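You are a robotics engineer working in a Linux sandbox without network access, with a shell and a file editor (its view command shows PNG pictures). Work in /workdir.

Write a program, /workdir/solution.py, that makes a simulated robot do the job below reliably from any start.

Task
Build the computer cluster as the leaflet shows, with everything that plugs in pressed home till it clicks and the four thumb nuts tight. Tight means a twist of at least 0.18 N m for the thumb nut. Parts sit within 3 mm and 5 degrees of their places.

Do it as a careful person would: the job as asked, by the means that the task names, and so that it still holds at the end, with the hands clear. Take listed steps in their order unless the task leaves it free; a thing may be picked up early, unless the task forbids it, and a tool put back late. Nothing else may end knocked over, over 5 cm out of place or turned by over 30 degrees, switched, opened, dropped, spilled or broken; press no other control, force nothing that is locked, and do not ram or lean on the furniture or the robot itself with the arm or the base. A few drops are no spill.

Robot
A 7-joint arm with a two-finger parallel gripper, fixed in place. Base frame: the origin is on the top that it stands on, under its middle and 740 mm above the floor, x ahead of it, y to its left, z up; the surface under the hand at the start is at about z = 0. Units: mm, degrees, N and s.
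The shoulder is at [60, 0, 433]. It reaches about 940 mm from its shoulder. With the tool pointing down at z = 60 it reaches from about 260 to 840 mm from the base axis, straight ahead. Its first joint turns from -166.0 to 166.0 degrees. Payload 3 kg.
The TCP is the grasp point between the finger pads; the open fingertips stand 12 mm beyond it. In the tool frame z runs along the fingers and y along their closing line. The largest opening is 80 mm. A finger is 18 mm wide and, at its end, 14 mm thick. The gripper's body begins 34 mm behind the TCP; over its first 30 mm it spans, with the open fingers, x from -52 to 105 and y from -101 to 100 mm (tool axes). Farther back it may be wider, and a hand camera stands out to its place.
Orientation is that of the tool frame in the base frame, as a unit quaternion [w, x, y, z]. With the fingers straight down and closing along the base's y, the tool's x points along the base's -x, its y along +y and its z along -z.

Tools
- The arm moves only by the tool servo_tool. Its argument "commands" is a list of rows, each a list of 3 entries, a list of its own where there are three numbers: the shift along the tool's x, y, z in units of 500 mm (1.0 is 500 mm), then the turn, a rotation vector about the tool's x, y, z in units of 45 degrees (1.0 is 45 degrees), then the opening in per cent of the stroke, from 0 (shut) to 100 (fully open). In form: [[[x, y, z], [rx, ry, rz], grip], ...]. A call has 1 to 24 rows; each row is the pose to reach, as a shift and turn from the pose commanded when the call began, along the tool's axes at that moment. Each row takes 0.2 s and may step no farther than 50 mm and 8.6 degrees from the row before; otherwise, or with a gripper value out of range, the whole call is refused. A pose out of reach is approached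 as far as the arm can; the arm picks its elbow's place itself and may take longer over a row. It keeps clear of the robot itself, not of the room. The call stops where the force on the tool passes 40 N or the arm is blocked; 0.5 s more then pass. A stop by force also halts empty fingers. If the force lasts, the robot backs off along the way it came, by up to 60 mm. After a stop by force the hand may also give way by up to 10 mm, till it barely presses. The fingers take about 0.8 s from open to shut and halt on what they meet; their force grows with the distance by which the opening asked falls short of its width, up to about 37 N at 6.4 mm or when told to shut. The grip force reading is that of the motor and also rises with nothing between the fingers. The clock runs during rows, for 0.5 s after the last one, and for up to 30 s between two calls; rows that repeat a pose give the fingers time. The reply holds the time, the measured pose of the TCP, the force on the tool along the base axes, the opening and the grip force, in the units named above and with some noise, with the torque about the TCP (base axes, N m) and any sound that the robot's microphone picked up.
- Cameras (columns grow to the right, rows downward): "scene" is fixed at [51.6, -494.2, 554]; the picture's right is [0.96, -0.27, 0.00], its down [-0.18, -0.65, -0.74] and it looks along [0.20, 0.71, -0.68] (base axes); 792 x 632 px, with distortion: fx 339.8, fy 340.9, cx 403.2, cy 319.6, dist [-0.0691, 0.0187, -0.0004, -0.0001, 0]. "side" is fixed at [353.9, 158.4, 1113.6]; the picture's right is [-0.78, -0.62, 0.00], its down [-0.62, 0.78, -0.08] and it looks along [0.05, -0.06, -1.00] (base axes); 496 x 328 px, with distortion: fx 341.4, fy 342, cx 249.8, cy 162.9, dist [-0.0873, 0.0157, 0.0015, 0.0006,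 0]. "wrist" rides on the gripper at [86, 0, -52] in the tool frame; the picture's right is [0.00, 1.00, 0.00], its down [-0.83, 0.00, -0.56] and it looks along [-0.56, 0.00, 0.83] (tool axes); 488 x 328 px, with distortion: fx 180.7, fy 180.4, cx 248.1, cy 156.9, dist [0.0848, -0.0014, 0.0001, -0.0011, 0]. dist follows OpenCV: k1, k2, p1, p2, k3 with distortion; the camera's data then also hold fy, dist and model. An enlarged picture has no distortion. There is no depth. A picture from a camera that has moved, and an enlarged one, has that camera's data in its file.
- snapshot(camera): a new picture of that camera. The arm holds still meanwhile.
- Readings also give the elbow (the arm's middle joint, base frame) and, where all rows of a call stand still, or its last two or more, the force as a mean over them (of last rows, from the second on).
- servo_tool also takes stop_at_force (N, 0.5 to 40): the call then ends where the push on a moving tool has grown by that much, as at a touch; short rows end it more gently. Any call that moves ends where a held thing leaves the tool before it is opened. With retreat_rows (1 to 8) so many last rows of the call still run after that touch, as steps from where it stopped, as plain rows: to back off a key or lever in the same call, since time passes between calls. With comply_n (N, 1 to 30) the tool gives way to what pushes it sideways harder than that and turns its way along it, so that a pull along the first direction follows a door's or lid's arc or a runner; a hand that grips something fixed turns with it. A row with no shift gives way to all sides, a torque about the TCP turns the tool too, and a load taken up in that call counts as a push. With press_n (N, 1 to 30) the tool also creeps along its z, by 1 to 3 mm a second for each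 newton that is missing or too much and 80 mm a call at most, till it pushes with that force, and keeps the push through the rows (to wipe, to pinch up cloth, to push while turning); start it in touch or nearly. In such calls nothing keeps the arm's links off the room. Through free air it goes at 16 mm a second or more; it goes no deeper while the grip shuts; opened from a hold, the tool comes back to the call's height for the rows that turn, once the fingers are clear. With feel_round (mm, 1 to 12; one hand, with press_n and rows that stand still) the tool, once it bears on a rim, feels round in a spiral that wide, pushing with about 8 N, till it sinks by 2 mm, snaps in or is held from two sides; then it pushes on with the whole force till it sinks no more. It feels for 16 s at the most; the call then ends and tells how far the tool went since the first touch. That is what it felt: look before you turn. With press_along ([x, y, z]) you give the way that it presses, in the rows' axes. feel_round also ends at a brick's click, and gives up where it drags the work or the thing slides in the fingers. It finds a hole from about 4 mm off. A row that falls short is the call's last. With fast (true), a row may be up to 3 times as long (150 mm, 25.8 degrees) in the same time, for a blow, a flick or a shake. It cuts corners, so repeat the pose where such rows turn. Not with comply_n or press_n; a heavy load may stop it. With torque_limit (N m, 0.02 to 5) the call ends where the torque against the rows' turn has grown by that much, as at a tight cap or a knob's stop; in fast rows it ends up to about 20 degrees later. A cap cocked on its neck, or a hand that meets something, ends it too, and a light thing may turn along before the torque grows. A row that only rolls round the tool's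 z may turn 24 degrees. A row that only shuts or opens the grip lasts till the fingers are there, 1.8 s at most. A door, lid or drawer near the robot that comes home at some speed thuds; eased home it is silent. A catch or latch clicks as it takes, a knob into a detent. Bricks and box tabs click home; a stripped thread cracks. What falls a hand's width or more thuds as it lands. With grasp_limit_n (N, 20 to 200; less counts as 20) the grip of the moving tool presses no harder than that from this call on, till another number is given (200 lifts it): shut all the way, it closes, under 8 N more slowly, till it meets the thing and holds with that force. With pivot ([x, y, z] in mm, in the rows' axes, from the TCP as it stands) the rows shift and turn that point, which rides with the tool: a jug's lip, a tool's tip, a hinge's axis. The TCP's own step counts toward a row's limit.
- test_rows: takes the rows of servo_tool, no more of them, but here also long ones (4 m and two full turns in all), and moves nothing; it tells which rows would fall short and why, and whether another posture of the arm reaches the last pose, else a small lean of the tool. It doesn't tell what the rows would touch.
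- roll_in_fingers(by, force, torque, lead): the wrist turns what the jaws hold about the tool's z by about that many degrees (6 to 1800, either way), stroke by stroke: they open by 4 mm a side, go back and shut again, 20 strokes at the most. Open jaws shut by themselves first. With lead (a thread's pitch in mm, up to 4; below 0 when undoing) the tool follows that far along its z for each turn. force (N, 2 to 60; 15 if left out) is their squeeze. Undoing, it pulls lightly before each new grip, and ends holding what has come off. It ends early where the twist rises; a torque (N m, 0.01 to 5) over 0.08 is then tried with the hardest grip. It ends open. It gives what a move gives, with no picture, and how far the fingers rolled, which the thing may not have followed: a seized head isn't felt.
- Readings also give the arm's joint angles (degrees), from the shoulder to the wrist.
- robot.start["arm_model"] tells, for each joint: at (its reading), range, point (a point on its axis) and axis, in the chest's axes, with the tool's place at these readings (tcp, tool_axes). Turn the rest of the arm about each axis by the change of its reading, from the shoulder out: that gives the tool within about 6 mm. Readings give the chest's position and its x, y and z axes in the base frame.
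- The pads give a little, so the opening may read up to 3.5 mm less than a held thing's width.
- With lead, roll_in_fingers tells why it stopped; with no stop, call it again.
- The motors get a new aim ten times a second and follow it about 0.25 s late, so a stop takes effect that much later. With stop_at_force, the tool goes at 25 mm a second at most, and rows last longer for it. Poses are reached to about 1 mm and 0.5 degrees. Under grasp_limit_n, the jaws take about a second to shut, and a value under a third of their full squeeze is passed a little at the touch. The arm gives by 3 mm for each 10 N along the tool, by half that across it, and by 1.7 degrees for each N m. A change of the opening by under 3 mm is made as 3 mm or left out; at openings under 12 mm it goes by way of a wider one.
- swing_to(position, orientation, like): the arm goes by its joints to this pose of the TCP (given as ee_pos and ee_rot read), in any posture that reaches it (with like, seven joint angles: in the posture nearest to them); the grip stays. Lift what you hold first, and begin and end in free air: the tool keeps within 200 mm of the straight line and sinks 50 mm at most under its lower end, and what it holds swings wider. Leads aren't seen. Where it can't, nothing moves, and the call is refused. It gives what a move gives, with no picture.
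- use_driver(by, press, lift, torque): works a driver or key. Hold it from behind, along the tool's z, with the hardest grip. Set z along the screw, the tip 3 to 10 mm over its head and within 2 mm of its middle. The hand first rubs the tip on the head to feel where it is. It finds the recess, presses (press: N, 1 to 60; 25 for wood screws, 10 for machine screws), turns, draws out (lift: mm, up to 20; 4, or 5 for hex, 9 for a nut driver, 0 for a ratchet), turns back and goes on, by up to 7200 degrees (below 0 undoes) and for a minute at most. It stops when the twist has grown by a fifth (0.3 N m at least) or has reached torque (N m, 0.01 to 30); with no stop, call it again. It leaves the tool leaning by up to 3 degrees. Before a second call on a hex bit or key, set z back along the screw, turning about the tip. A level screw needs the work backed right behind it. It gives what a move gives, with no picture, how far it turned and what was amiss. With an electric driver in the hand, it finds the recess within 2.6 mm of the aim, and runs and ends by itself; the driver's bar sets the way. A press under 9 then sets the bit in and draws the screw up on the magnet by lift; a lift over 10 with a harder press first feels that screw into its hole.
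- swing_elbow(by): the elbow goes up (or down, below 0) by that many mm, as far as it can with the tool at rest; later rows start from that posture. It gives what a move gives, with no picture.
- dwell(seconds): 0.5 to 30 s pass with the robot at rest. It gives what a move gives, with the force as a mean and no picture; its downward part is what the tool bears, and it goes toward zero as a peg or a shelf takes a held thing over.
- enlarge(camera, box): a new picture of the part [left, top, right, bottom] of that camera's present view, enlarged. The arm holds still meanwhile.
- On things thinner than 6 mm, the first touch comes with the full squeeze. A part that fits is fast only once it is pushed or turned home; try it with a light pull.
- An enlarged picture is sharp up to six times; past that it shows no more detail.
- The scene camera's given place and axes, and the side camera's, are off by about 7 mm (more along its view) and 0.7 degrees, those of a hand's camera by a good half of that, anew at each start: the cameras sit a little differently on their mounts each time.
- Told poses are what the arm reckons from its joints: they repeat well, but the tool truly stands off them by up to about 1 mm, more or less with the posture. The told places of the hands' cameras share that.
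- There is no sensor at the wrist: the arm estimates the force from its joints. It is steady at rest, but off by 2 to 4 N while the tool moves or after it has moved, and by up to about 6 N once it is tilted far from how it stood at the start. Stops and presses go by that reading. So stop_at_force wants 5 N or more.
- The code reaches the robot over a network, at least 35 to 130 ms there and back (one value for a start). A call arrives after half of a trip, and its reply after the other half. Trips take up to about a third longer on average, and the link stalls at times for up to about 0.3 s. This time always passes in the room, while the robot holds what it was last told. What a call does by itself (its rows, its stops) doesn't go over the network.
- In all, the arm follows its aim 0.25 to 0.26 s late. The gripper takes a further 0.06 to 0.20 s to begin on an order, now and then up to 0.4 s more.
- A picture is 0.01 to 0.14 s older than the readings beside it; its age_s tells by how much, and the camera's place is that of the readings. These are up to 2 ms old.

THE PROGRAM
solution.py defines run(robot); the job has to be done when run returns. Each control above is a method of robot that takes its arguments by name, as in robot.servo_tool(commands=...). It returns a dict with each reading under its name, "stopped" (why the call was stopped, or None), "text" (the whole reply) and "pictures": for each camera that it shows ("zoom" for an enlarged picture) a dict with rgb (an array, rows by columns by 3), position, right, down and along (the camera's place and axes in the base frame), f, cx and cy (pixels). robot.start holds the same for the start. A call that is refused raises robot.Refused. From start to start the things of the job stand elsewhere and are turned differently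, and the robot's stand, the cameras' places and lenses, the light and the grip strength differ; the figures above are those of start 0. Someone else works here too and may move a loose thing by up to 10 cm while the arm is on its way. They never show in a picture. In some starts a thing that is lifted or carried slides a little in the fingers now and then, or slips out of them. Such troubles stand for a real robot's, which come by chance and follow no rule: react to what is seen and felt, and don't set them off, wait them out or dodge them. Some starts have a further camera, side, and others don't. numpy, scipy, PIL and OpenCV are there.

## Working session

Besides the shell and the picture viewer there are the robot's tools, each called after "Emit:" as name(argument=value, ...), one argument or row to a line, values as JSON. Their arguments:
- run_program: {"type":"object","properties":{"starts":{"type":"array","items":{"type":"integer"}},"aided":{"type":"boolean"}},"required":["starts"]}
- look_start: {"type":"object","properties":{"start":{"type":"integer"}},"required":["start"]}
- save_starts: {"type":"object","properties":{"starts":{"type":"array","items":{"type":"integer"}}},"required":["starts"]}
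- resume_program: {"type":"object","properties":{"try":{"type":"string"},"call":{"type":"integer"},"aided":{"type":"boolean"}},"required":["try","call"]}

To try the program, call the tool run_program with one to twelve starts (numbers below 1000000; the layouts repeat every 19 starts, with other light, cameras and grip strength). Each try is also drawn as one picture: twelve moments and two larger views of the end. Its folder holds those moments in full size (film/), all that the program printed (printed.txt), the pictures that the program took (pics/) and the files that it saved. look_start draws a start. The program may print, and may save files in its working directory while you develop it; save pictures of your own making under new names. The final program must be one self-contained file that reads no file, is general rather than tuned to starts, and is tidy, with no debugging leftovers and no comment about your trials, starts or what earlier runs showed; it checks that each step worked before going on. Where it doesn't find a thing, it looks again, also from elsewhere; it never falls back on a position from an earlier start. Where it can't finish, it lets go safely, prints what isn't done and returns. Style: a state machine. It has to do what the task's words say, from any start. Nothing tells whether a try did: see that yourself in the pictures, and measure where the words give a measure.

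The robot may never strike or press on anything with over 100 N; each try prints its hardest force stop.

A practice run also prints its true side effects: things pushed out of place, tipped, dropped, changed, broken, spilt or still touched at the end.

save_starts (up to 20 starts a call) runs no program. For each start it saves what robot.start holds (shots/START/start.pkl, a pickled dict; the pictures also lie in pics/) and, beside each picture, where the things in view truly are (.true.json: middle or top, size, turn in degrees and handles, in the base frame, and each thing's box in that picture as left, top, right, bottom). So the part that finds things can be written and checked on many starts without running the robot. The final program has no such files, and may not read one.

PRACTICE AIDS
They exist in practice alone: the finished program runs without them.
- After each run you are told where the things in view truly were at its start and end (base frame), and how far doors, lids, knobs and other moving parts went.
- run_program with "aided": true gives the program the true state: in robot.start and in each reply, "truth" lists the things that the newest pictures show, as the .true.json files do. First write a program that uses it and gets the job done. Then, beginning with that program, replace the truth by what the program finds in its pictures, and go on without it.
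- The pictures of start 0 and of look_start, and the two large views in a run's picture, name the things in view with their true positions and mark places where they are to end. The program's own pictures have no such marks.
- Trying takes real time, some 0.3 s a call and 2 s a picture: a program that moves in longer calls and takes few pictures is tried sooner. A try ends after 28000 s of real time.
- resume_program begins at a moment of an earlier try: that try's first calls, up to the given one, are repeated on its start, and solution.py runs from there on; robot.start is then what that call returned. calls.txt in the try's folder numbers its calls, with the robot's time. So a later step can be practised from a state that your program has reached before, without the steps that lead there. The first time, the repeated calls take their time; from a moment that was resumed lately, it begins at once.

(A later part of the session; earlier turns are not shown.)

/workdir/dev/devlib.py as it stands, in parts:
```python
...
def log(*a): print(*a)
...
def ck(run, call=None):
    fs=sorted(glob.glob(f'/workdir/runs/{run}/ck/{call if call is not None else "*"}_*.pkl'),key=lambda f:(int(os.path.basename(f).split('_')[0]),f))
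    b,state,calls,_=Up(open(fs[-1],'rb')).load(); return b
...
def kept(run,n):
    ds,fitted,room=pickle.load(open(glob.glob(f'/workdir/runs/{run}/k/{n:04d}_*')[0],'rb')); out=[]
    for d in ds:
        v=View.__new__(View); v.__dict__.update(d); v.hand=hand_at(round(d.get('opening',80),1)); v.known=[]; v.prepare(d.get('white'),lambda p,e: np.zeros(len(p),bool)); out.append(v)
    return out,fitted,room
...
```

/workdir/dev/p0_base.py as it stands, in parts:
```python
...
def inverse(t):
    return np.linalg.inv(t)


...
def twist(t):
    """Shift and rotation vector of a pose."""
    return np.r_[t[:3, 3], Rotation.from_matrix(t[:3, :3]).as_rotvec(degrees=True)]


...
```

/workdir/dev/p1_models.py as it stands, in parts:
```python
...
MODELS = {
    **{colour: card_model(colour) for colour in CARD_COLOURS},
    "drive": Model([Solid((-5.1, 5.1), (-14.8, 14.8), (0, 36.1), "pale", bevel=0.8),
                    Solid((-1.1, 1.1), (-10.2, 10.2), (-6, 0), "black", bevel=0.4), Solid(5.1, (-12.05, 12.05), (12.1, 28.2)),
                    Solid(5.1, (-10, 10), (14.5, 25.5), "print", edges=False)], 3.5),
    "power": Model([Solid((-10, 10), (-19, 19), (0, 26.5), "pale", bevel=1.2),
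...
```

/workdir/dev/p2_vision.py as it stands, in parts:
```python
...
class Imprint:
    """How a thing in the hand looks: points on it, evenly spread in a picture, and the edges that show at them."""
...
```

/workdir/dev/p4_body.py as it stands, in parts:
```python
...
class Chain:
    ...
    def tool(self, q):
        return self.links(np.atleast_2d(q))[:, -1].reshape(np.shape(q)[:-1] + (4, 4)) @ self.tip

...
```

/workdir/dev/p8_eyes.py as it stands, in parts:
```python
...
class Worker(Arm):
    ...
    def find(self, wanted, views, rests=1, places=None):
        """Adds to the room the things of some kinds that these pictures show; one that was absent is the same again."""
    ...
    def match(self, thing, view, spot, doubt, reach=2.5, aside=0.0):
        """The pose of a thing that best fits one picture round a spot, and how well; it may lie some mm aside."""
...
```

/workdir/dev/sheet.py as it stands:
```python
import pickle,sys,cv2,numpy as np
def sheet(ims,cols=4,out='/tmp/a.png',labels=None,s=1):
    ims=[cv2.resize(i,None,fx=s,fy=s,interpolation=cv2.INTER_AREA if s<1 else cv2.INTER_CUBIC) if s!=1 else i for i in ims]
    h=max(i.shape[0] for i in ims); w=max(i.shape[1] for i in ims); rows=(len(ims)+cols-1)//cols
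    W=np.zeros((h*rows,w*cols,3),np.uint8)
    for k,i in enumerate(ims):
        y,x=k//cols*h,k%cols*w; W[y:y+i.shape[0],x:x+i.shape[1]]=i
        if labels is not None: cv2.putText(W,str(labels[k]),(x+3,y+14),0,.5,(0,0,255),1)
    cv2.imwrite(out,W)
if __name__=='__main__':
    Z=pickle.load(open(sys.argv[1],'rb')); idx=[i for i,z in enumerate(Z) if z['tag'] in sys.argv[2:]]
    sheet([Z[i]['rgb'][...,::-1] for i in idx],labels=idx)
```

```bash
cd /workdir/dev; cat p5_room.py p6_plan.py
```

```text
# ----------------------------------------------------------------------------- room to move

FAR, AIR = 30.0, 22.0  # gaps that don't matter, and those that swings keep
COLUMN = 100.0  # the robot keeps its hand this far from its first axis
TABLE, WALL = (1250.0, 750.0), 230.0  # the leaflet stands in the table's middle, this far from the wall
DOWN = pose(axes=np.diag([-1.0, 1.0, -1.0]))


def pointing(place, yaw, tilt=0.0):
    """A pose of the tool, fingers down, whose camera looks towards yaw; tilt raises its gaze."""
    return moved(turn(EZ, yaw) @ DOWN @ turn(EY, -tilt), place)


class Room:
    """The things round the robot, and the room that they leave it."""

    def __init__(self, chain):
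        self.chain, self.things, self.refused = chain, [Thing("stand", UPRIGHT)], np.zeros((0, 7))

    def of(self, *kinds):
        return [thing for thing in self.things if thing.kind in kinds]

    def but(self, *skipped):
        return [thing for thing in self.things if thing not in skipped]

    def near(self, thing, gap):
        """The other things that come within some gap of a thing."""
        return [other for other in self.but(thing) if other.distance(carry(thing.at, thing.model.shell[::5])).min() < gap]

    def uppermost(self, host):
        """The last plate that was built onto a host, or the host itself."""
        plates = [plate for kind in ("deck", "board") for plate in self.of(kind) if plate.site and plate.root is host.root]
        return (plates + [host])[0]

    def shift(self, thing, at):
        """Gives a thing a new pose; what it carries or is built into goes along."""
        change = at @ inverse(thing.at)
        for other in self.things:
            if other is thing or other.root is thing.root and not (thing.site and thing.loose):
                other.at = change @ other.at

    @property
    def table(self):
        """The table's frame: from the middle of the leaflet's lower edge, y towards the wall."""
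        at = self.of("leaflet")[0].at
        return flat(*at[:2, 3], 0, heading(at[:, 0]))

    def on_table(self, points):
        return carry(inverse(self.table), points) if self.of("leaflet") else 0 * points

    def wall_gap(self, points):
        return WALL - self.on_table(points)[..., 1]

    def places(self, step, margin=0):
        """Places all over the part of the table that the arm can reach."""
        places = lattice(np.arange(-50, 1000, step), np.arange(-900, 900, step), [0.0])
        x, y, _ = self.on_table(places).T
        reach = np.linalg.norm((places - self.chain.shoulder)[:, :2], axis=1)
        inside = np.minimum(TABLE[0] / 2 - np.abs(x), TABLE[1] / 2 - np.abs(y - WALL + TABLE[1] / 2))
        return places[(inside > margin) & (reach < 900) & (reach > 90)]

    def hand_gaps(self, tools, opening, things, far=FAR):
        """How near the hand comes in each pose to each thing that is not far; None stands for the wall and the robot."""
        hand, backs = hand_at(round(opening, 1)), inverse(tools)
        corners = carry(tools, hand.corners)
        balls = hand.distance(carry(backs, np.vstack([self.chain.trunk] + [thing.middle for thing in things]))).T
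        trunk = balls[:Chain.TRUNK] - self.chain.radii[:Chain.TRUNK, None]
        column = np.linalg.norm((corners - self.chain.shoulder)[..., :2], axis=-1) - COLUMN
        gaps = {None: np.minimum(np.minimum(self.wall_gap(corners), column).min(1), trunk.min(0)).clip(None, FAR)}
        lo, hi = corners.min(1) - far, corners.max(1) + far
        for thing, distances in zip(things, balls[Chain.TRUNK:]):
            rows = distances < thing.model.radius + far
            if rows.any():
                points = carry(thing.at, thing.model.shell)
                rows &= ((points.max(0) > lo) & (points.min(0) < hi)).all(1)
            if rows.any():
                points = points[((points > lo[rows].min(0)) & (points < hi[rows].max(0))).all(1)]
                gaps[thing] = np.full(len(tools), FAR)
                gaps[thing][rows] = np.minimum(hand.distance(carry(backs[rows], points)).min(1, initial=FAR),
                                               thing.distance(corners[rows]).min(1))
        return gaps

    def load_gaps(self, model, poses, things, far=FAR):
        """The same for a thing in the hand."""
        points = carry(poses, model.shell[::1 + len(model.shell) // 400])
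        lo, hi = points.min(1) - far, points.max(1) + far
        gaps = {None: self.wall_gap(points).min(1).clip(None, FAR)}
        for thing in things:
            rows = ((thing.corners.max(0) > lo) & (thing.corners.min(0) < hi)).all(1)
            if rows.any():
                gaps[thing] = np.full(len(poses), FAR)
                gaps[thing][rows] = thing.distance(points[rows]).min(1).clip(None, FAR)
                if model.radius > 100:
                    studs = carry(inverse(poses[rows]) @ thing.at, thing.model.shell[::3])
                    gaps[thing][rows] = np.minimum(gaps[thing][rows], model.distance(studs).min(1))
        return gaps

    def arm_gap(self, q):
        """How near the arm's links come to anything, in each posture."""
        balls, radii = self.chain.balls(q)[:, Chain.TRUNK:], self.chain.radii[Chain.TRUNK:]
        gap = np.minimum(balls[..., 2], self.wall_gap(balls))
        for thing in self.of("stand", "leaflet", "base"):
            gap = np.minimum(gap, thing.distance(balls))
        trunk = np.linalg.norm(balls[:, 3:, None] - self.chain.trunk, axis=-1) - self.chain.radii[:Chain.TRUNK]
        gap[:, 3:] = np.minimum(gap[:, 3:], trunk.min(-1))
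        return (gap - radii).min(1)

    def allowed(self, q):
        """Which postures are unlike those that the robot has refused."""
        return (np.abs(q[:, None] - self.refused).max(-1) > 6).all(-1)

    def air(self, tools, opening, load):
        """The room all round the hand and its load (a thing and the tool's pose in its frame), in each pose."""
        things = self.but(load and load[0])
        gaps = self.hand_gaps(tools, opening, things)
        gaps = [gaps.pop(None) + 17, *gaps.values(), lowest(tools, hand_at(round(opening, 1)).corners)]
        if load:
            model, poses = load[0].model, tools @ inverse(load[1])
            gaps += [*self.load_gaps(model, poses, things).values(), lowest(poses, model.corners)]
        return np.min(gaps, axis=0)

    def headroom(self, tool, opening, load):
        """How far the tool has to rise to be in free air."""
        rises = np.arange(0, 150, 15)
        air = self.air(np.array([moved(tool, rise * EZ) for rise in rises]), opening, load)
        return rises[np.argmax(air > min(air.max() - 4, AIR))]

    def air_at(self, q, opening, load):
        return np.minimum(self.air(self.chain.tool(q), opening, load), self.arm_gap(q) + 12)

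    def swing_is_free(self, a, b, least, opening, load):
        """Whether the arm can go straight by its joints from one posture to another; least is the air due at both ends."""
        corners = hand_at(STROKE).corners
        corners = np.vstack([corners, carry(inverse(load[1]), load[0].model.corners)]) if load else corners
        length = np.linalg.norm(np.diff(carry(self.chain.tool(np.linspace(a, b, 9)), corners), axis=0), axis=2).max(1).sum()
        way = np.linspace(0, length, 3 + int(length / 20))
        due = np.minimum(np.minimum(least[0] + 0.1 * way, least[1] + 0.1 * way[::-1]), AIR)
        return (self.air_at(np.linspace(a, b, len(way)), opening, load) >= due).all()

    def refuges(self, q):
        """Postures like this one, ever farther out in the free air."""
        tool = self.chain.tool(q)
        out = unit((tool[:3, 3] - self.chain.shoulder) * [1, 1, 0])
        goals = [moved(tool, 35 * EZ), moved(tool, 80 * EZ), moved(tool, 70 * out)]
        goals += [self.midway(tool, z) for z in (tool[2, 3] + 10, 200, 340)]
        return [*self.bent(q, goals), *self.chain.eased([q - [0, 22, 0, 0, 0, 0, 0], np.r_[heading(out), HOME[1:6], q[6]]])]

    def midway(self, tool, height):
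        """The tool's pose, moved to some height and to a handy distance from the robot."""
        out = (tool[:3, 3] - self.chain.shoulder) * [1, 1, 0]
        return moved(tool, unit(out) * np.clip(np.linalg.norm(out), 380, 560) - out + (height - tool[2, 3]) * EZ)

    def bent(self, q, goals):
        return self.chain.eased(self.chain.solve(np.array(goals), np.tile(q, (len(goals), 1)), 15)[0])

    def route(self, a, b, opening, load):
        """The postures by way of which the arm gets from a to b, or None. A load is kept low."""
        @lru_cache(maxsize=None)
        def free(i, k):
            return self.swing_is_free(stops[i], stops[k], least[[i, k]], opening, load)

        low = self.chain.tool(np.array([a, b]))[:, 2, 3].min()
        between = [stop for q in np.linspace(a, b, 5)[1:-1]
                   for stop in self.bent(q, [self.midway(self.chain.tool(q), low + rise) for rise in (10, 60, 130)])]
        stops = np.array(self.refuges(a) + between + self.refuges(b))
        stops = np.array([a, *stops[self.allowed(stops) & (self.air_at(stops, opening, load) > AIR)], b])
        least = self.air_at(stops, opening, load) - 4
        heights = lowest(self.chain.tool(stops) @ inverse(load[1]), load[0].model.corners).clip(0) if load else 0 * stops[:, 0]
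        lengths = np.linalg.norm((stops[:, None] - stops) * [1, 1, 1, 1, 0.5, 0.5, 0.2], axis=-1)
        lengths = 20 + lengths * (1 + ((heights[:, None] + heights) / 140) ** 2)
        while True:
            onward, way = dijkstra(lengths, indices=len(stops) - 1, return_predecessors=True)[1], [0]
            while onward[way[-1]] >= 0:
                way.append(onward[way[-1]])
            edges = list(zip(way, way[1:]))
            blocked = next((edge for edge in edges if not free(*edge)), None)
            if not blocked:
                return [q for i, k in edges for q in self.chain.legs(stops[i], stops[k])] if edges else None
            lengths[blocked] = lengths[blocked[::-1]] = 0

    def follow(self, paths, near):
        """For each path of the tool the best posture at its start from which the arm follows it, and its cost."""
        paths = np.array(paths)
        starts, good = self.chain.postures(paths[:, 0], near)
        shape, q, good = good.shape, starts.reshape(-1, 7), good.ravel()
        cost = self.chain.strain(q)[0] + np.abs(q - near).max(1) / 200
        good &= self.allowed(q)
        for k in range(paths.shape[1]):
            q, there = self.chain.solve(np.repeat(paths[:, k], shape[1], 0), q, 4)
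            good &= there & (self.chain.margin(q) > 3) & (self.arm_gap(q) > 5)
        cost = np.where(good, cost + self.chain.strain(q)[0], np.inf).reshape(shape)
        return starts[np.arange(len(paths)), cost.argmin(1)], cost.min(1)

    def over(self, thing):
        """The loose things that lie on a thing."""
        back, found = inverse(thing.at), []
        for other in self.but(thing):
            if other.loose and thing.distance(other.middle) < other.model.radius + 20:
                points = carry(other.at, other.model.shell)
                points = points[thing.distance(points) > 1]
                above = [thing.model.hides(carry(back, points + aside), carry(back, thing.middle - 1e5 * EZ))
                         for aside in 1.5 * lattice([-1, 1], [-1, 1], [0])]
                found += [other] * int(np.all(above, axis=0).sum() > 2)
        return found

    def hidden(self, points, eye, things=()):
        """Which points the leaflet, the stand, the robot's trunk or some more things hide from an eye."""
        sight = unit(eye - points)[:, None]
        way = self.chain.trunk - points[:, None]
        behind = (np.linalg.norm(np.cross(way, sight), axis=-1) < self.chain.radii[:Chain.TRUNK]) & ((way * sight).sum(-1) > 0)
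        behind = behind.any(1)
        for thing in [*self.of("stand", "leaflet"), *things]:
            back = inverse(thing.at)
            behind |= thing.model.hides(carry(back, points), carry(back, eye))
        return behind


# ----------------------------------------------------------------------------- grips and moves

HALF_TURNS = [UPRIGHT, turn(EZ, 180)]
SPINS = [turn(EZ, yaw) for yaw in range(0, 360, 30)]
LEANS = [UPRIGHT] + [turn(spin[:3, 0], lean) for lean in (20, 40) for spin in SPINS[::2]]
ALIKE = {"fuse": HALF_TURNS, "deck": HALF_TURNS, "nut": SPINS, "spacer": SPINS}

# the blocks by which things can be held, each with the axis along which the jaws close
HOLDS = {
    "card": [(MODELS["red"].solids[0], 1), (MODELS["red"].solids[0], 2), (MODELS["red"].solids[1], 1),
             (Solid((-0.75, 12.2), (-22, 22), (20, 35.8)), 0)],
    **{kind: [(body, 0), (body, 1), (Solid((tab.lo[0], tab.hi[0]), (-8, 8), (tab.lo[2], body.hi[2])), 2)]
       for kind in ("drive", "power", "fuse") for body, tab in [MODELS[kind].solids[:2]]},
    "spacer": [(Solid((-3, 3), (-7.5, 7.5), (0, 60)), 1)], "nut": [(Solid((-3, 3), (-12.7, 12.7), (5, 16)), 1)],
    "board": [(solid, 0) for solid in MODELS["board"].solids if solid.colour in ("blue", "yellow")],
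    "deck": [(MODELS["deck"].solids[0], axis) for axis in (0, 1)],
}
HOLDERS = {**{colour: {"card tray": CARD_HOLDERS} for colour in CARD_COLOURS},
           "drive": {"card tray": DRIVE_HOLDERS, "power tray": [POWER_HOLDER]}, "power": {"power tray": [POWER_HOLDER]},
           "fuse": {"card tray": CARD_HOLDERS, "power tray": [FUSE_HOLDER]}}
PLAY, CLOSEST, HOVER, DROP, PUSH = 3.5, 1.0, 50.0, 2.5, 50.0
IN_THE_WAY = 5.0
CAMERA = np.array([86.0, 0.0, -52.0])


def alike(kind):
    return np.array(ALIKE.get(kind, [UPRIGHT]))


def guises(thing):
    """The poses that a thing may as well be said to have. Round things get a level y axis."""
    at = thing.at
    if thing.kind in ("spacer", "nut"):
        at = at @ turn(EZ, heading(at[2, :2]))
    ends = [at, at @ shift(z=60) @ turn(EX, 180)] if thing.kind == "spacer" else [at]
    return np.vstack([end @ alike(thing.kind) for end in ends if end[2, 2] > -0.5 or len(ends) == 1])


class Grips:
    """Ways to hold a thing: the tool's poses in its frame, the widths held, costs, and a number for each direction."""

    def __init__(self, tools, widths, costs, families):
        self.tools, self.widths, self.costs, self.families = (np.array(v) for v in (tools, widths, costs, families))

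    def only(self, rows):
        return Grips(self.tools[rows], self.widths[rows], self.costs[rows], self.families[rows])


def grips_of(kind, ends):
    """The grips on a kind of thing that come from above at each end of a move.

    Good ones cover much of a block's face and lie near the thing's middle.
    """
    pad, found = lattice(spread(-9, 9, 2.5), [0], spread(-5.5, FINGERTIP, 2.5)), []
    ups = [np.vstack([site.poses[:, 2, :3] for site in sites]) for sites in ends]
    for (block, axis), tilt in itertools.product(HOLDS["card" if kind in CARD_COLOURS else kind], range(0, 360, 5)):
        frame, half = pose(block.middle, np.roll(AXES, axis - 1, 0)), np.roll(block.half, 1 - axis)
< truncated lines 275-278 >
...0, FINGERTIP), (9, 0, FINGERTIP)]), []
        for k in (0, 2):  # from where the fingertips nearly reach the block's far side
            way, step = np.sign(tip[:, k].sum()), np.clip(half[k] / 4, 1.2, 3.5)
            deepest = half[k] - 1.6 - (way * tip[:, k]).max() if abs(tip[:, k].mean()) > 5 and half[k] > 3 else 0
            ticks.append((way or 1) * deepest + step * np.arange(-24, 25))
        places = lattice(ticks[0], [0], ticks[1])
        places = places[(np.abs(places) < half + 12).all(1)]
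        points = places[:, None] + carry(turn(EY, tilt), pad)
        touch = (0.5 + (half - np.abs(points))[..., ::2] / 2.4).clip(0, 1).prod(-1)
        area = touch.mean(1) * 18 * 17.5
        centres = np.einsum("np,npa->na", touch, points) / (touch.sum(1, keepdims=True) + 1e-6)
        lever = np.linalg.norm(carry(frame, centres) - MODELS[kind].middle, axis=1)
        astray = np.linalg.norm(centres - points.mean(1), axis=1)
        cost, good = 60 / (area + 1) + (lever / 30) ** 2 + (astray / 14) ** 2, area > 14
        for side in HALF_TURNS[:1 if kind in ALIKE else 2]:
            tools = np.tile(np.float32(hand @ side), (good.sum(), 1, 1))
            tools[:, :3, 3] = carry(frame, places[good])
            found.append((tools, np.full(len(tools), 2 * half[1]), cost[good], np.full(len(tools), len(found))))
    return Grips(*map(np.concatenate, zip(*found))) if found else None


def way_up(tools):
    """The direction in which the fingers leave a thing: as nearly upward as runs along their pads."""
    return unit(EZ - tools[..., :3, 1] * tools[..., 2, 1:2])


def tightness(gap, blocked=np.inf):
    return np.where(gap < CLOSEST, blocked, np.exp(-np.maximum(gap - CLOSEST, 0) / 2.5))


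class Site:
    """Somewhere for a thing to be: poses in a host's frame or on the table.

    depth tells how deep it goes in there, roll how far the hand has to turn it either way, and play how far
    each finger stands off it when the jaws are open.
    """

    def __init__(self, use, host, poses, depth=0.0, cost=0.0, roll=0.0):
        self.use, self.host, self.local, self.depth, self.cost, self.roll = use, host, np.array(poses), depth, cost, roll
        self.steepest, self.easy_tilt = (4, 17) if roll else (32, 17) if use == "goal" else (68, 65)
        self.play = PLAY / 2 if host and not roll else PLAY

    @property
    def poses(self):
        return self.host.at @ self.local if self.host else self.local


class End:
    """One end of a move: what each grip costs in each pose of the thing there, as far as that has been checked."""

    def __init__(self, room, thing, sites, grips, near, fixed):
        self.room, self.thing, self.grips, self.near, self.fixed = room, thing, grips, near, fixed
        self.sites = [site for site in sites for _ in site.local]
        self.poses = np.vstack([site.poses for site in sites])
        self.plain = np.array([self.plain_cost(site, at) for site, at in zip(self.sites, self.poses)], np.float32)
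        self.tight, self.effort = np.full_like(self.plain, -1), np.full_like(self.plain, 0.45)
        self.cost = self.plain
        self.blockers, self.postures = {}, {}
        self.others = [other for other in room.but(thing) if other.distance(self.poses[:, :3, 3]).min() < 200]

    def plain_cost(self, site, at):
        """What the hand's tilt, its nearness to the table and, where it rolls, its being off the axis cost."""
        rows = np.float32(at[2]) @ self.grips.tools
        tilt, cost = np.degrees(np.arccos(np.clip(-rows[:, 2], -1, 1))), np.full(len(rows), np.inf)
        for width in np.unique(self.grips.widths):
            fit = (tilt < site.steepest) & (self.grips.widths == width)
            floor = (rows[fit, :3] @ hand_at(round(width + 2 * site.play, 1)).corners.T).min(1, initial=1e3) + rows[fit, 3]
            cost[fit] = site.cost + tightness(floor) + (tilt[fit] / site.easy_tilt) ** 2
        pressed = site.use == "goal" and self.thing.kind in PLUGS
        return cost + (site.roll / 5 + pressed / 150) * (self.grips.tools[:, :2, 3] ** 2).sum(1)

    def least_costs(self, guess):
        """Each grip's cost in its best pose; guess stands for the clearance of directions that weren't looked at."""
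        self.cost = self.plain + np.where(self.tight < 0, np.float32(guess), self.tight) + self.effort
        return self.cost.min(0)

    def paths(self, places, rows):
        """The tool's poses from above down to the grip, and through its rolls there."""
        tools = self.poses[places] @ self.grips.tools[rows]
        rise = np.array([self.sites[k].depth for k in places])[:, None] + HOVER
        paths = np.repeat(tools[:, None], 5, 1)
        paths[..., :3, 3] += (rise * [1, 0.55, 0.28, 0.1, 0])[..., None] * way_up(tools)[:, None]
        roll = self.sites[0].roll
        rolls = [tools[:, None] @ turn(EZ, roll * part) for part in (0.5, 1, 0.5, 0, -0.5, -1, -0.5, 0) if roll]
        return np.hstack([paths, *rolls])

    def gaps(self, place, row):
        """How near the hand and the thing come to each other thing on the way."""
        path, site, model = self.paths([place], [row])[0], self.sites[place], self.thing.model
        opening, others = round(self.grips.widths[row] + 2 * site.play, 1), self.others
        gaps = {other: gap.min() for other, gap in self.room.hand_gaps(path, opening, others, 12).items()}
        if site.use != "here":
            others = [other for other in others if other.loose or site.use == "table"]
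            for other, gap in self.room.load_gaps(model, path @ inverse(self.grips.tools[row]), others, 12).items():
                gaps[other] = min(gaps.get(other, FAR), gap.min())
        gaps = {other: gap - (other.doubt if other else 0) for other, gap in gaps.items()}
        own = hand_at(opening).distance(carry(inverse(path[2:5]) @ self.poses[place], model.shell)).min()
        in_hand = len(self.grips.tools) == 1
        return {**gaps, self.thing: FAR if own > site.play - 0.5 else max(own, CLOSEST) if in_hand else own}

    def check_clearance(self, rows):
        """Checks some grips; the others of their direction can have at most as much more room as they lie apart."""
        new = [key for key in zip(self.cost[:, rows].argmin(0), rows) if key not in self.blockers]
        for place, row in new:
            kin = np.flatnonzero(self.grips.families == self.grips.families[row])
            off = np.linalg.norm(self.grips.tools[kin, :3, 3] - self.grips.tools[row, :3, 3], axis=1)
            gaps = self.gaps(place, row)
            movable = [other for other in gaps if other not in (None, self.thing, *self.fixed) and other.loose]
            least = sum(tightness(gap + off, IN_THE_WAY if other in movable else np.inf) for other, gap in gaps.items())
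            self.tight[place, kin] = np.maximum(self.tight[place, kin], least + 0.25)
            self.tight[place, row] = least[kin == row][0]
            self.blockers[place, row] = [other for other in movable if gaps[other] < CLOSEST]
        return len(new)

    def check_reach(self, rows):
        keys = zip(self.cost[:, rows].argmin(0), self.grips.families[rows])
        new = {key: row for key, row in zip(keys, rows) if key not in self.postures}
        if new:
            paths = self.paths([place for place, _ in new], list(new.values()))
            for (place, family), path, q, cost in zip(new, paths, *self.room.follow(paths[:, ::2], self.near)):
                mouth = carry(self.poses[place], (self.sites[place].depth - 6) * EZ + lattice([-4, 4], [-8, 8], [8]))
                screens = [other for other in self.others if other.kind not in FURNITURE]
                eye = carry(path[2], CAMERA)
                blind = self.room.hidden(mouth, eye, screens).mean() + max(0, 1 - 2 * unit(eye - mouth.mean(0))[2])
                self.postures[place, family] = q
                self.effort[place, self.grips.families == family] = 0.4 * cost + 1.5 * blind * bool(self.sites[place].host)
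        return len(new)

    def stop(self, row):
        """The best way to use this grip, or None if that has yet to be checked."""
        place = self.cost[:, row].argmin()
        q, blockers = self.postures.get((place, self.grips.families[row])), self.blockers.get((place, row))
        return None if q is None or blockers is None else Stop(self.sites[place], self.poses[place], q, blockers)


Stop = namedtuple("Stop", "site at q blockers")
Move = namedtuple("Move", "cost grip width stops")


def plan(room, thing, ends, near, limit, fixed, grips=None):
    """The cheapest grip that works at each end of a move; an end is a list of sites. None if none costs under limit.

    Loose things may be in its way, but not the fixed ones. Grips like those that have failed cost more.
    """
    grips = all(ends) and (grips or grips_of(thing.kind, ends))
    if not grips:
        return None
    for sites in ends:
        grips = grips.only(np.isfinite(End(room, thing, sites, grips, near, fixed).plain.min(0)))
    for failed in thing.failed:
        grips.costs += 0.7 * np.exp(-np.linalg.norm((grips.tools - failed)[:, :3] * [3, 3, 3, 0.1], axis=(1, 2)))
    ends = [End(room, thing, sites, grips, near, fixed) for sites in ends]
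    for tries in range(1000):
        hopeful = grips.costs + sum(end.least_costs(0.3) for end in ends)
        total = grips.costs + sum(end.least_costs(0.3 + tries / 60) for end in ends)
        rows = np.flatnonzero(hopeful < limit)
        rows = rows[np.argsort(total[rows])]
        if not len(rows):
            break
        best, stops = rows[0], [end.stop(rows[0]) for end in ends]
        if all(stops):
            return Move(total[best], np.float64(grips.tools[best]), grips.widths[best], stops)
        leaders = rows[np.sort(np.unique(grips.families[rows], return_index=True)[1])]
        if not any(end.check_clearance(leaders[:1]) for end in ends):
            any(end.check_reach(leaders[:12]) for end in ends)
    return None


def holders(room, thing):
    """The holders that a plug-in part can stand in. It is let go a little above their rims."""
    return [Site("holder", tray, [shift(*place, HOLDER_TOP + DROP) @ side for side in HALF_TURNS], -thing.model.lo[2] - DROP, 2.5)
            for kind, places in HOLDERS.get(thing.kind, {}).items() for tray in room.of(kind) for place in places]


def handiness(room, things, places):
    """How good places on the table are for taking something from among these things, and the space there."""
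    out = (places - room.chain.shoulder) * [1, 1, 0]
    marks = places + 10 * EZ - np.multiply.outer([0, 70], unit(out))
    space = np.min([thing.distance(marks + height * EZ).min(0) for thing in things for height in (0, 70)], axis=0)
    space = np.minimum(space, room.wall_gap(places) - 100)
    return 10 + np.minimum(space, 120) / 20 - np.abs(np.linalg.norm(out, axis=1) - 510) / 120, space


def handy_poses(room, thing, rest, place):
    """Poses of a thing at a place; a plug-in part that lies is turned so that the hand can come at it aslant."""
    poses = np.array([resting(thing.model, spin @ rest, place[None])[0] for spin in SPINS])
    if thing.kind not in PLUGS or abs(rest[2, 2]) > 0.5:
        return poses[::3]
    paths = np.array([[pointing(place + height * EZ, heading(at[:, 2]), -50) for height in (70, 15)] for at in poses])
    gaps = np.min([*room.hand_gaps(paths[:, 1], 50, room.but(thing)).values()], axis=0)
    cost = room.follow(paths, HOME)[1] + tightness(gaps - 10, IN_THE_WAY)
    return poses[np.argsort(cost)[:max(1, min(3, (cost < cost.min() + 1).sum()))]]


def free_spots(room, thing, cost, grips):
    """Sites on the bare table where a thing is easy to take again; in the hand it may also be set down as it hangs."""
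    places = room.places(25, 40 + thing.model.radius)
    (worth, space), way = handiness(room, room.but(thing), places), np.linalg.norm(places - thing.middle, axis=1)
    worth = (worth - way / 500) * (space > thing.model.radius + 10) * (way > 60 * thing.moves)
    rests = [(rest, 2.5 * (k > 0)) for k, rest in enumerate(rests_of(thing.kind)) if k == 0 or abs(rest[2, 2]) < 0.5]
    rests += [(DOWN @ pose(axes=grips.tools[0, :3, :3].T), 12)] if grips else []
    return [Site("table", None, handy_poses(room, thing, rest, places[k]), cost=cost + extra)
            for k in peaks(places[:, None], worth, 150, 2) for rest, extra in rests]


def next_move(room, thing, goals, near, fixed=(), grips=None):
    """The move that gets a thing on its way to one of the goals: there, into a holder or to a better spot.

    Without goals it only gets out of the way. With grips it is in the hand already.
    """
    start = [] if grips else [[Site("here", None, guises(thing))]]
    detour = {"fuse": 9, "drive": 7}.get(thing.kind, 6 if thing.kind in PLUGS else 3.5) + 3 * thing.moves
    best = None
    for sites in (goals, holders(room, thing) if (goals or grips) and not thing.site else []) * (not thing.doubt):
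        best = plan(room, thing, start + [sites], near, best.cost if best else 24, fixed, grips) or best
    if (not best or best.cost > detour + 1) and (thing.moves < 3 or grips or not goals):
        spots = free_spots(room, thing, detour if goals else 0, grips)
        best = plan(room, thing, start + [spots], near, best.cost if best else 34, fixed, grips) or best
    return best


def plan_push(room, thing, near):
    """A way for the shut fingers to slide a thing to a handier place: the tool's path and its first posture, or None."""
    hand, others, points = hand_at(0.0), room.but(thing), carry(thing.at, thing.model.shell[::3])
    paths, costs, foot = [], [], thing.middle * [1, 1, 0]
    for way in carry(np.array(SPINS), [EX])[:, 0]:
        places = np.outer([0, PUSH / 2, PUSH], way)
        gain = np.diff(handiness(room, room.of("stand", "leaflet", "base"), foot + places[::2])[0])[0]
        gaps = room.load_gaps(thing.model, np.array([moved(thing.at, by) for by in places]), others).values()
        if gain > 0.2 and all(gap.min() > min(gap[0] - 1, 2) for gap in gaps):
            for tool in (lean @ spin @ DOWN for lean in LEANS[:7] for spin in SPINS):
                tool = moved(tool, foot + (max(points[:, 2].min(), 0) + 2 - lowest(tool, hand.corners)) * EZ)
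                while hand.distance(carry(inverse(tool), points)).min() < 4:
                    tool = moved(tool, -2 * way)
                paths.append([moved(tool, by) for by in (HOVER * EZ, 20 * EZ, *places)])
                costs.append(-gain - 10 * tool[2, 2])
    if paths:
        paths = np.array(paths)
        gaps = np.min([*room.hand_gaps(paths.reshape(-1, 4, 4), 0.0, others, 12).values()], axis=0)
        costs += tightness(gaps.reshape(len(paths), -1).min(1) - DOUBT / 2)
        rows = np.argsort(costs)[:60]
        q, effort = room.follow(paths[rows, ::2], near)
        best = np.argmin(costs[rows] + 0.4 * effort)
        return (paths[rows[best]], q[best]) if costs[rows[best]] + effort[best] < np.inf else None
    return None
```

```bash
cd /workdir/dev; cat devlib.py t_imp.py t_sim.py; ls /workdir/runs | tail -15
```

```text
import os; os.environ["OPENBLAS_NUM_THREADS"]="1"
import glob,pickle,os,sys
HERE=os.path.dirname(os.path.abspath(__file__))
def log(*a): print(*a)
def keep(*a): pass
for f in sorted(glob.glob(HERE+'/p[0-9]_*.py')): exec(compile(open(f).read(),f,'exec'))
from sheet import sheet
np.set_printoptions(precision=2,suppress=True,linewidth=160)
def draw(view,items,s=2,gain=1):
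    im=cv2.resize(np.clip(view.rgb[...,::-1]*float(gain),0,255).astype('u1'),None,fx=s,fy=s,interpolation=cv2.INTER_CUBIC)
    for model,at in items:
        p,t,seen,_=model.edges_from(carry(inverse(at),view.eye)); h=model.step*.3
        a=(view.project(carry(at,(p-t*h)[seen]))+.5)*s-.5; b=(view.project(carry(at,(p+t*h)[seen]))+.5)*s-.5
        for u,v in zip(a,b):
            if abs(u).max()<5000 and abs(v).max()<5000: cv2.line(im,tuple((u*16).astype(int)),tuple((v*16).astype(int)),(255,0,255),1,cv2.LINE_AA,4)
    return im
def load_views(path):
    out=[]
    for d in pickle.load(open(path,'rb')):
        v=View.__new__(View); v.__dict__.update({k:x for k,x in d.items() if k in('rgb','f','centre','size','told','tool','opening','camera','eye','axes')}); v.hand=hand_at(round(d.get('opening',80),1)); v.known=[]; v.prepare(d.get('white'),lambda p,e: np.zeros(len(p),bool)); out.append(v)
    return out
def ortho(v,at,xr,yr,s):
    x,y=np.meshgrid(np.arange(*xr,1/s),np.arange(yr[1],yr[0],-1/s)); P=carry(at,np.stack([x,y,0*x],-1)); px=v.project(P)
    return sample(v.rgb[...,::-1].copy(),px),v.inside(px)&((P-v.eye)@v.axes[:,2]>10)
def gridlines(im,xr,yr,s,step):
    for a in range(int(np.ceil(xr[0]/step))*step,int(xr[1]),step): X=int((a-xr[0])*s); cv2.line(im,(X,0),(X,im.shape[0]),(255,160,0),1); cv2.putText(im,str(a),(X+1,11),0,.4,(0,0,255),1)
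    for a in range(int(np.ceil(yr[0]/step))*step,int(yr[1]),step): Y=int((yr[1]-a)*s); cv2.line(im,(0,Y),(im.shape[1],Y),(255,160,0),1); cv2.putText(im,str(a),(1,Y-1),0,.4,(0,0,255),1)
    return im
import json,time
def run_dir(s): return sorted(d for d in glob.glob(f'/workdir/runs/0*_start{s}') if os.path.exists(d+'/fine.pkl'))[-1]
def chain_for(s): return Chain(pickle.load(open(f'/workdir/shots/{s%19}/start.pkl','rb')))
def truth(s):
    seen={}
    for f in sorted(glob.glob(f'/workdir/shots/{s%19}/pics/*.true.json')):
        for t in json.load(open(f))['things']: seen[(t['name'],tuple(t['centre']))]=t
    K={'carrier':'board','fan':'deck'}
    for t in seen.values(): n=t['name'].replace(' computer card','').replace('plug-in ','').split()[0]; t['kind']=K.get(n,n)
    return list(seen.values())

class Up(pickle.Unpickler):
    def persistent_load(self, p):
        return MODELS[p[1]] if p[0] == 'model' else globals()[p[1]] if p[0] == 'class' else None
def ck(run, call=None):
    fs=sorted(glob.glob(f'/workdir/runs/{run}/ck/{call if call is not None else "*"}_*.pkl'),key=lambda f:(int(os.path.basename(f).split('_')[0]),f))
    b,state,calls,_=Up(open(fs[-1],'rb')).load(); return b
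def mark(*a): pass
def describe(m):
    out = f'{m.cost:.1f} w{m.width:.0f} tcp{np.round(m.grip[:3,3]).astype(int)} -> {m.stops[-1].site.use}'
    for st in m.stops:
        tool = st.at @ m.grip; out += f' {np.degrees(np.arccos(-tool[2,2].clip(-1,1)))*np.sign(tool[2,0]+1e-3):.0f}° {st.at[:3,3].round()}'
    return out
def kept(run,n):
    ds,fitted,room=pickle.load(open(glob.glob(f'/workdir/runs/{run}/k/{n:04d}_*')[0],'rb')); out=[]
    for d in ds:
        v=View.__new__(View); v.__dict__.update(d); v.hand=hand_at(round(d.get('opening',80),1)); v.known=[]; v.prepare(d.get('white'),lambda p,e: np.zeros(len(p),bool)); out.append(v)
    return out,fitted,room
def why(room,t,sites,n=10,here=True):
    ends=[[Site("here",None,guises(t))],sites]
    g=grips_of(t.kind,ends)
    for sites in ends:
        g=g.only(np.isfinite(End(room,t,sites,g,HOME,()).plain.min(0))); print('grips',len(g.costs),'fam',len(set(g.families)))
    E=[End(room,t,s,g,HOME,()) for s in ends]
    tot=g.costs+sum(e.least_costs(.3) for e in E)
    rows=np.argsort(tot); lead=rows[np.sort(np.unique(g.families[rows],return_index=True)[1])]
    for e in E: e.check_reach(lead)
    for r in lead[:n]:
        out=f'{tot[r]:.1f} w{g.widths[r]:.0f} {g.tools[r][:3,3].round()}'
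        for e in E:
            p=e.cost[:,r].argmin(); gp=e.gaps(p,r); tool=e.poses[p]@g.tools[r]
            out+=f' | tilt {np.degrees(np.arccos(-tool[2,2])):.0f} eff {e.effort[p,r]:.1f} '+str({(k.kind if k else None):round(float(v),1) for k,v in gp.items() if v<3})
        print(out)
from devlib import *
import re
for run in sys.argv[1:]:
    seqs=[]; seat=ck(run).seat
    def kept2(run,n):
        vs,f,r=kept(run,n); v=vs[0]; new=v.tool@seat; ch=new@inverse(v.told); v.camera=ch@v.camera; v.told=new; v.eye,v.axes=v.camera[:3,3],v.camera[:3,:3]
        return vs,[(k,ch@a) for k,a in f],r
    for l in open(f'/workdir/runs/{run}/log.txt'):
        if l.startswith('PICK'): seqs.append([l.split()[1]+' '+l.split()[3]])
        m=re.match(r'\[(\d+)\] load',l)
        if m: seqs[-1].append((int(m[1]),'SLID' in l))
    for name,*seq in seqs[:22]:
        if len(seq)<2: continue
        (v,),((k,at),),_=kept2(run,seq[0][0]); M=MODELS[k]; t0=time.time(); imp=Imprint(M,at,v); g=inverse(v.tool)@at; out=f'{run[9:]} {name} [{seq[0][0]}]'; show=False
        for n,sl in seq[1:5]:
            (v,),_,_=kept2(run,n); a=v.tool@g; b,imp.last,old=imp.find(a,v); gain=imp.last-old; d=twist(inverse(v.tool)@b@inverse(a)@v.tool)
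            out+=f' | {n}{"S"*sl} {imp.last:.2f}+{gain:.2f} {d[[0,2,4]].round(1)}'; show|=gain>.04 or imp.last<.4
            STAT=globals().setdefault('ST',[]); STAT.append((imp.last,gain))
        if show: print(out,flush=True)
ST=np.array(ST); print(len(ST),np.percentile(ST,[5,25,50,75,95],axis=0).T,time.time()-t0)
from devlib import *
class Sim(Builder):
    def __init__(self, room):
        self.room, self.chain, self.q, self.absent, self.lost = room, room.chain, HOME, [], []
        self.steps, self.calibrated, self.troubles, self.surveys, self.searches = [], True, 0, 9, 9
    def missing(self): return Counter()
def simulate(room,name,verbose):
    b=Sim(room); n=0; T0=time.process_time()
    for t in room.things: t.score=max(t.score,.7); t.doubt=1.5 if t.kind=="leaflet" else t.doubt
    while n<70:
        t0=time.process_time(); state=b.choose()
        if state is None: break
        if state.__name__=='inspect': b.thing.doubt=0; continue
        if state.__name__=='push':
            t=next((t for t in room.of(*dict(b.open_sites()[0])) if t.loose and t.moves<6),None); r=t and plan_push(room,t,b.q)
            if r:
                d=(r[0][-1]-r[0][2])[:3,3]; print(name,'PUSH',t.kind,t.middle.round(),d.round(),r[0][0][:3,2].round(2),f'{time.process_time()-t0:.0f}s'); t.at=moved(t.at,d); t.moves+=1; continue
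            left=b.open_sites()[0]; print(name,'STUCK',[k for k,_ in left],[t.middle.round() for t in room.of(*dict(left)) if t.loose]); b.steps=[[x for x in s if x not in left] for s in b.steps]; continue
        t,m=b.thing,b.move; a,c=m.stops; t.at=a.at; t1=time.process_time()
        if os.environ.get('WHY')==t.kind and t.site and c.site.use=='table': why(room,t,b.goals); return
        r1=room.route(b.q,a.q,m.width+7,None); r2=room.route(a.q,c.q,m.width,(t,m.grip)); b.q=c.q; n+=1
        hs=r2 and lowest(room.chain.tool(np.array(r2))@inverse(m.grip),t.model.corners).round().astype(int).tolist()
        line=f"{name} {t.kind} {describe(m._replace(cost=m.cost-c.site.cost))} {r1 and len(r1)} {hs} {t1-t0:.0f}+{time.process_time()-t1:.0f}s"
        if verbose or r1 is None or r2 is None or m.cost-c.site.cost>{'fuse':7,'drive':5}.get(t.kind,4) or (c.site.use=='table' and t.moves) or max(hs+[0])>500: print(line,flush=True)
        t.at=c.at@shift(z=-DROP*(c.site.use=='holder')); t.site=c.site if c.site.use!='table' else None; t.moves+=c.site.use=='table'
    print(name,'moves',n,'staged',sum(t.moves for t in room.things),f'{time.process_time()-T0:.0f}s')
def room_of(s):
    f=f'/tmp/room{s}.pkl'; room=Room(chain_for(s))
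    things=pickle.load(open(f,'rb')) if os.path.exists(f) else pickle.load(open(run_dir(s)+'/fine_more.pkl','rb'))['things']
    room.things=[Thing(k,a) for k,a in things]; return room
if __name__=='__main__':
    for s in map(int,sys.argv[2:]): simulate(room_of(s),s,sys.argv[1]=='v')
014_start12
014_start4
014_start9
015_start4
016_start4
017_start12
018_start4
019_start4
020_start4
021_start1
021_start11
021_start12
021_start14
021_start4
021_start9
```

```bash
cd /workdir/dev; cat > t_imp.py <<'E'
from devlib import *
import re
for run in sys.argv[1:]:
    seqs=[]; seat=ck(run).seat
    def kept2(run,n):
        vs,f,r=kept(run,n); v=vs[0]; new=v.tool@seat; ch=new@inverse(v.told); v.camera=ch@v.camera; v.told=new; v.eye,v.axes=v.camera[:3,3],v.camera[:3,:3]
        return vs,[(k,ch@a) for k,a in f],r
    for l in open(f'/workdir/runs/{run}/log.txt'):
        if l.startswith('PICK'): seqs.append([l.split()[1]+' '+l.split()[3]])
        m=re.match(r'\[(\d+)\] load',l)
        if m: seqs[-1].append((int(m[1]),'SLID' in l))
    done=Counter()
    for name,*seq in seqs:
        if len(seq)<2 or done[name]>0: continue
        done[name]+=1
        (v,),((k,at),),_=kept2(run,seq[0][0]); M=MODELS[k]; t0=time.time(); imp=Imprint(M,at,v); g=inverse(v.tool)@at; out=f'{run[9:]} {name} [{seq[0][0]}] {[len(m[0]) for m in imp.marks.values()]}'
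        for n,sl in seq[1:4]:
            (v,),_,_=kept2(run,n); a=v.tool@g; b,sc=imp.find(a,v); d=twist(inverse(v.tool)@b@inverse(a)@v.tool)
            out+=f' | {n}{"S"*sl} {sc:.2f} {d[[0,2,4]].round(1)}'
        print(out,f'{time.time()-t0:.1f}s',flush=True)
E
python3 t_imp.py 021_start14 021_start9 2>&1 | tail -30
```

```text
14 board w13 [4] [2000, 1000] | 5 0.61 [  3.2   1.3 -11.3] | 7 0.66 [  3.1   3.  -12.5] 2.2s
14 nut w25 [31] [2000, 964] | 32 0.95 [ 0. -0.  0.] 1.0s
14 spacer w15 [35] [2000, 344] | 36 0.88 [ 0.  0. -0.] 0.6s
14 power w38 [43] [2000, 1000] | 44 0.92 [ 0.  0. -0.] 1.1s
14 purple w36 [56] [2000, 1000] | 57 0.97 [-0. -0. -0.] 1.1s
14 drive w29 [60] [2000, 1000] | 61 0.89 [0. 0. 0.] 1.0s
14 blue w44 [108] [2000, 1000] | 109S 0.82 [ 0.1  4.4 -1.1] | 110 0.83 [ 0.1  4.4 -1.1] 1.7s
9 drive w29 [5] [2000, 1000] | 6 0.94 [ 0. -0.  0.] 1.0s
9 board w13 [15] [2000, 1000] | 16 0.96 [0. 0. 0.] | 18 0.96 [ 0. -0. -0.] 2.0s
9 blue w44 [23] [2000, 699] | 24S 0.78 [-1.3  2.2 -2. ] | 25 0.79 [-1.3  2.2 -1.5] | 27 0.79 [-1.3  2.2 -1.7] 2.4s
9 blue w16 [33] [1839, 298] | 34 0.90 [-0. -0. -0.] | 36S 0.89 [ 0. -0. -0.] | 37 0.89 [-0.  0.  0.] 1.5s
9 red w44 [43] [2000, 1000] | 44 0.93 [ 0.  0. -0.] | 46 0.91 [ 0. -0. -0.] | 48 0.83 [ 0.  0. -0.] 3.1s
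9 red w16 [51] [1886, 313] | 52 0.87 [ 0.  0. -0.] | 54 0.83 [-0.  0. -0.] 1.2s
9 yellow w44 [58] [2000, 887] | 59 0.85 [ 0. -0. -0.] | 61S 0.86 [-0.  0.  0.] 1.9s
9 purple w44 [67] [2000, 896] | 68S 0.79 [-0. -0. -0.] 0.9s
9 purple w16 [71] [1834, 305] | 72 0.92 [ 0. -0. -0.] | 74 0.91 [ 0. -0.  0.] 1.0s
9 yellow w16 [77] [1699, 271] | 78 0.94 [ 0.  0. -0.] | 80 0.93 [ 0.  0. -0.] 0.9s
9 drive w10 [93] [2000, 324] | 94 0.88 [ 0. -0. -0.] | 96 0.85 [-0.  0.  0.] 1.0s
9 spacer w15 [152] [2000, 327] | 153 0.89 [ 0.  0. -0.] 0.5s
9 nut w25 [162] [2000, 850] | 163 0.96 [ 0.  0. -0.] 0.7s
9 power w38 [192] [2000, 1000] | 193 0.88 [-0.  0.  0.] 0.9s
9 fuse w18 [197] [2000, 458] | 198 0.84 [-0. -0.  0.] 0.6s
9 deck w14 [202] [2000, 1000] | 203 0.97 [-0.  0. -0.] 1.0s
```

```bash
cd /workdir/dev; (time python3 t_sim.py q 9) 2>&1 | tail -12; grep -h "pop" /workdir/runs/021*/replies.txt | cut -c1-420
```

```text
9 red 4.2 w44 tcp[18  0 27] -> holder 50° [512. 297.   3.] -40° [429. 254.  17.] None [42, 162, 36, 64] 1+1s
9 drive 6.9 w30 tcp[16  0 22] -> holder -25° [372. 197.   5.] 65° [365. 399.  17.] 3 [97, 64] 1+0s
9 fuse 8.6 w18 tcp[-13   0  15] -> holder 50° [  97. -523.    3.] -40° [429. 302.  17.] 2 [168, 169, 99, 64] 0+4s
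9 moves 70 staged 6 76s

real	1m17.277s
user	1m16.099s
sys	0m1.102s
1122 servo_tool {'stop_at_force': 15} [  0.3   0.  -50. ] time: 1334.8 | ee_pos: [260.8, 118.9, 143.7] | ee_rot: [-0.002, 1.0, 0.001, 0.004] | force: [0.3, -1.7, -2.9] | torque: [0.11, 0.12, -0.22] | grip_width: 9.6 | gripper_force: 23.3 | joint angles: [38.2, 9.5, -28.4, 171.3, -87.3, -4.6, -82.6] | elbow: [180.9, 46.1, 732.9] | joints allow a turn about the tool's z of: [10.0, -120.0] | chest position: [0.1, 0.1, 4
```

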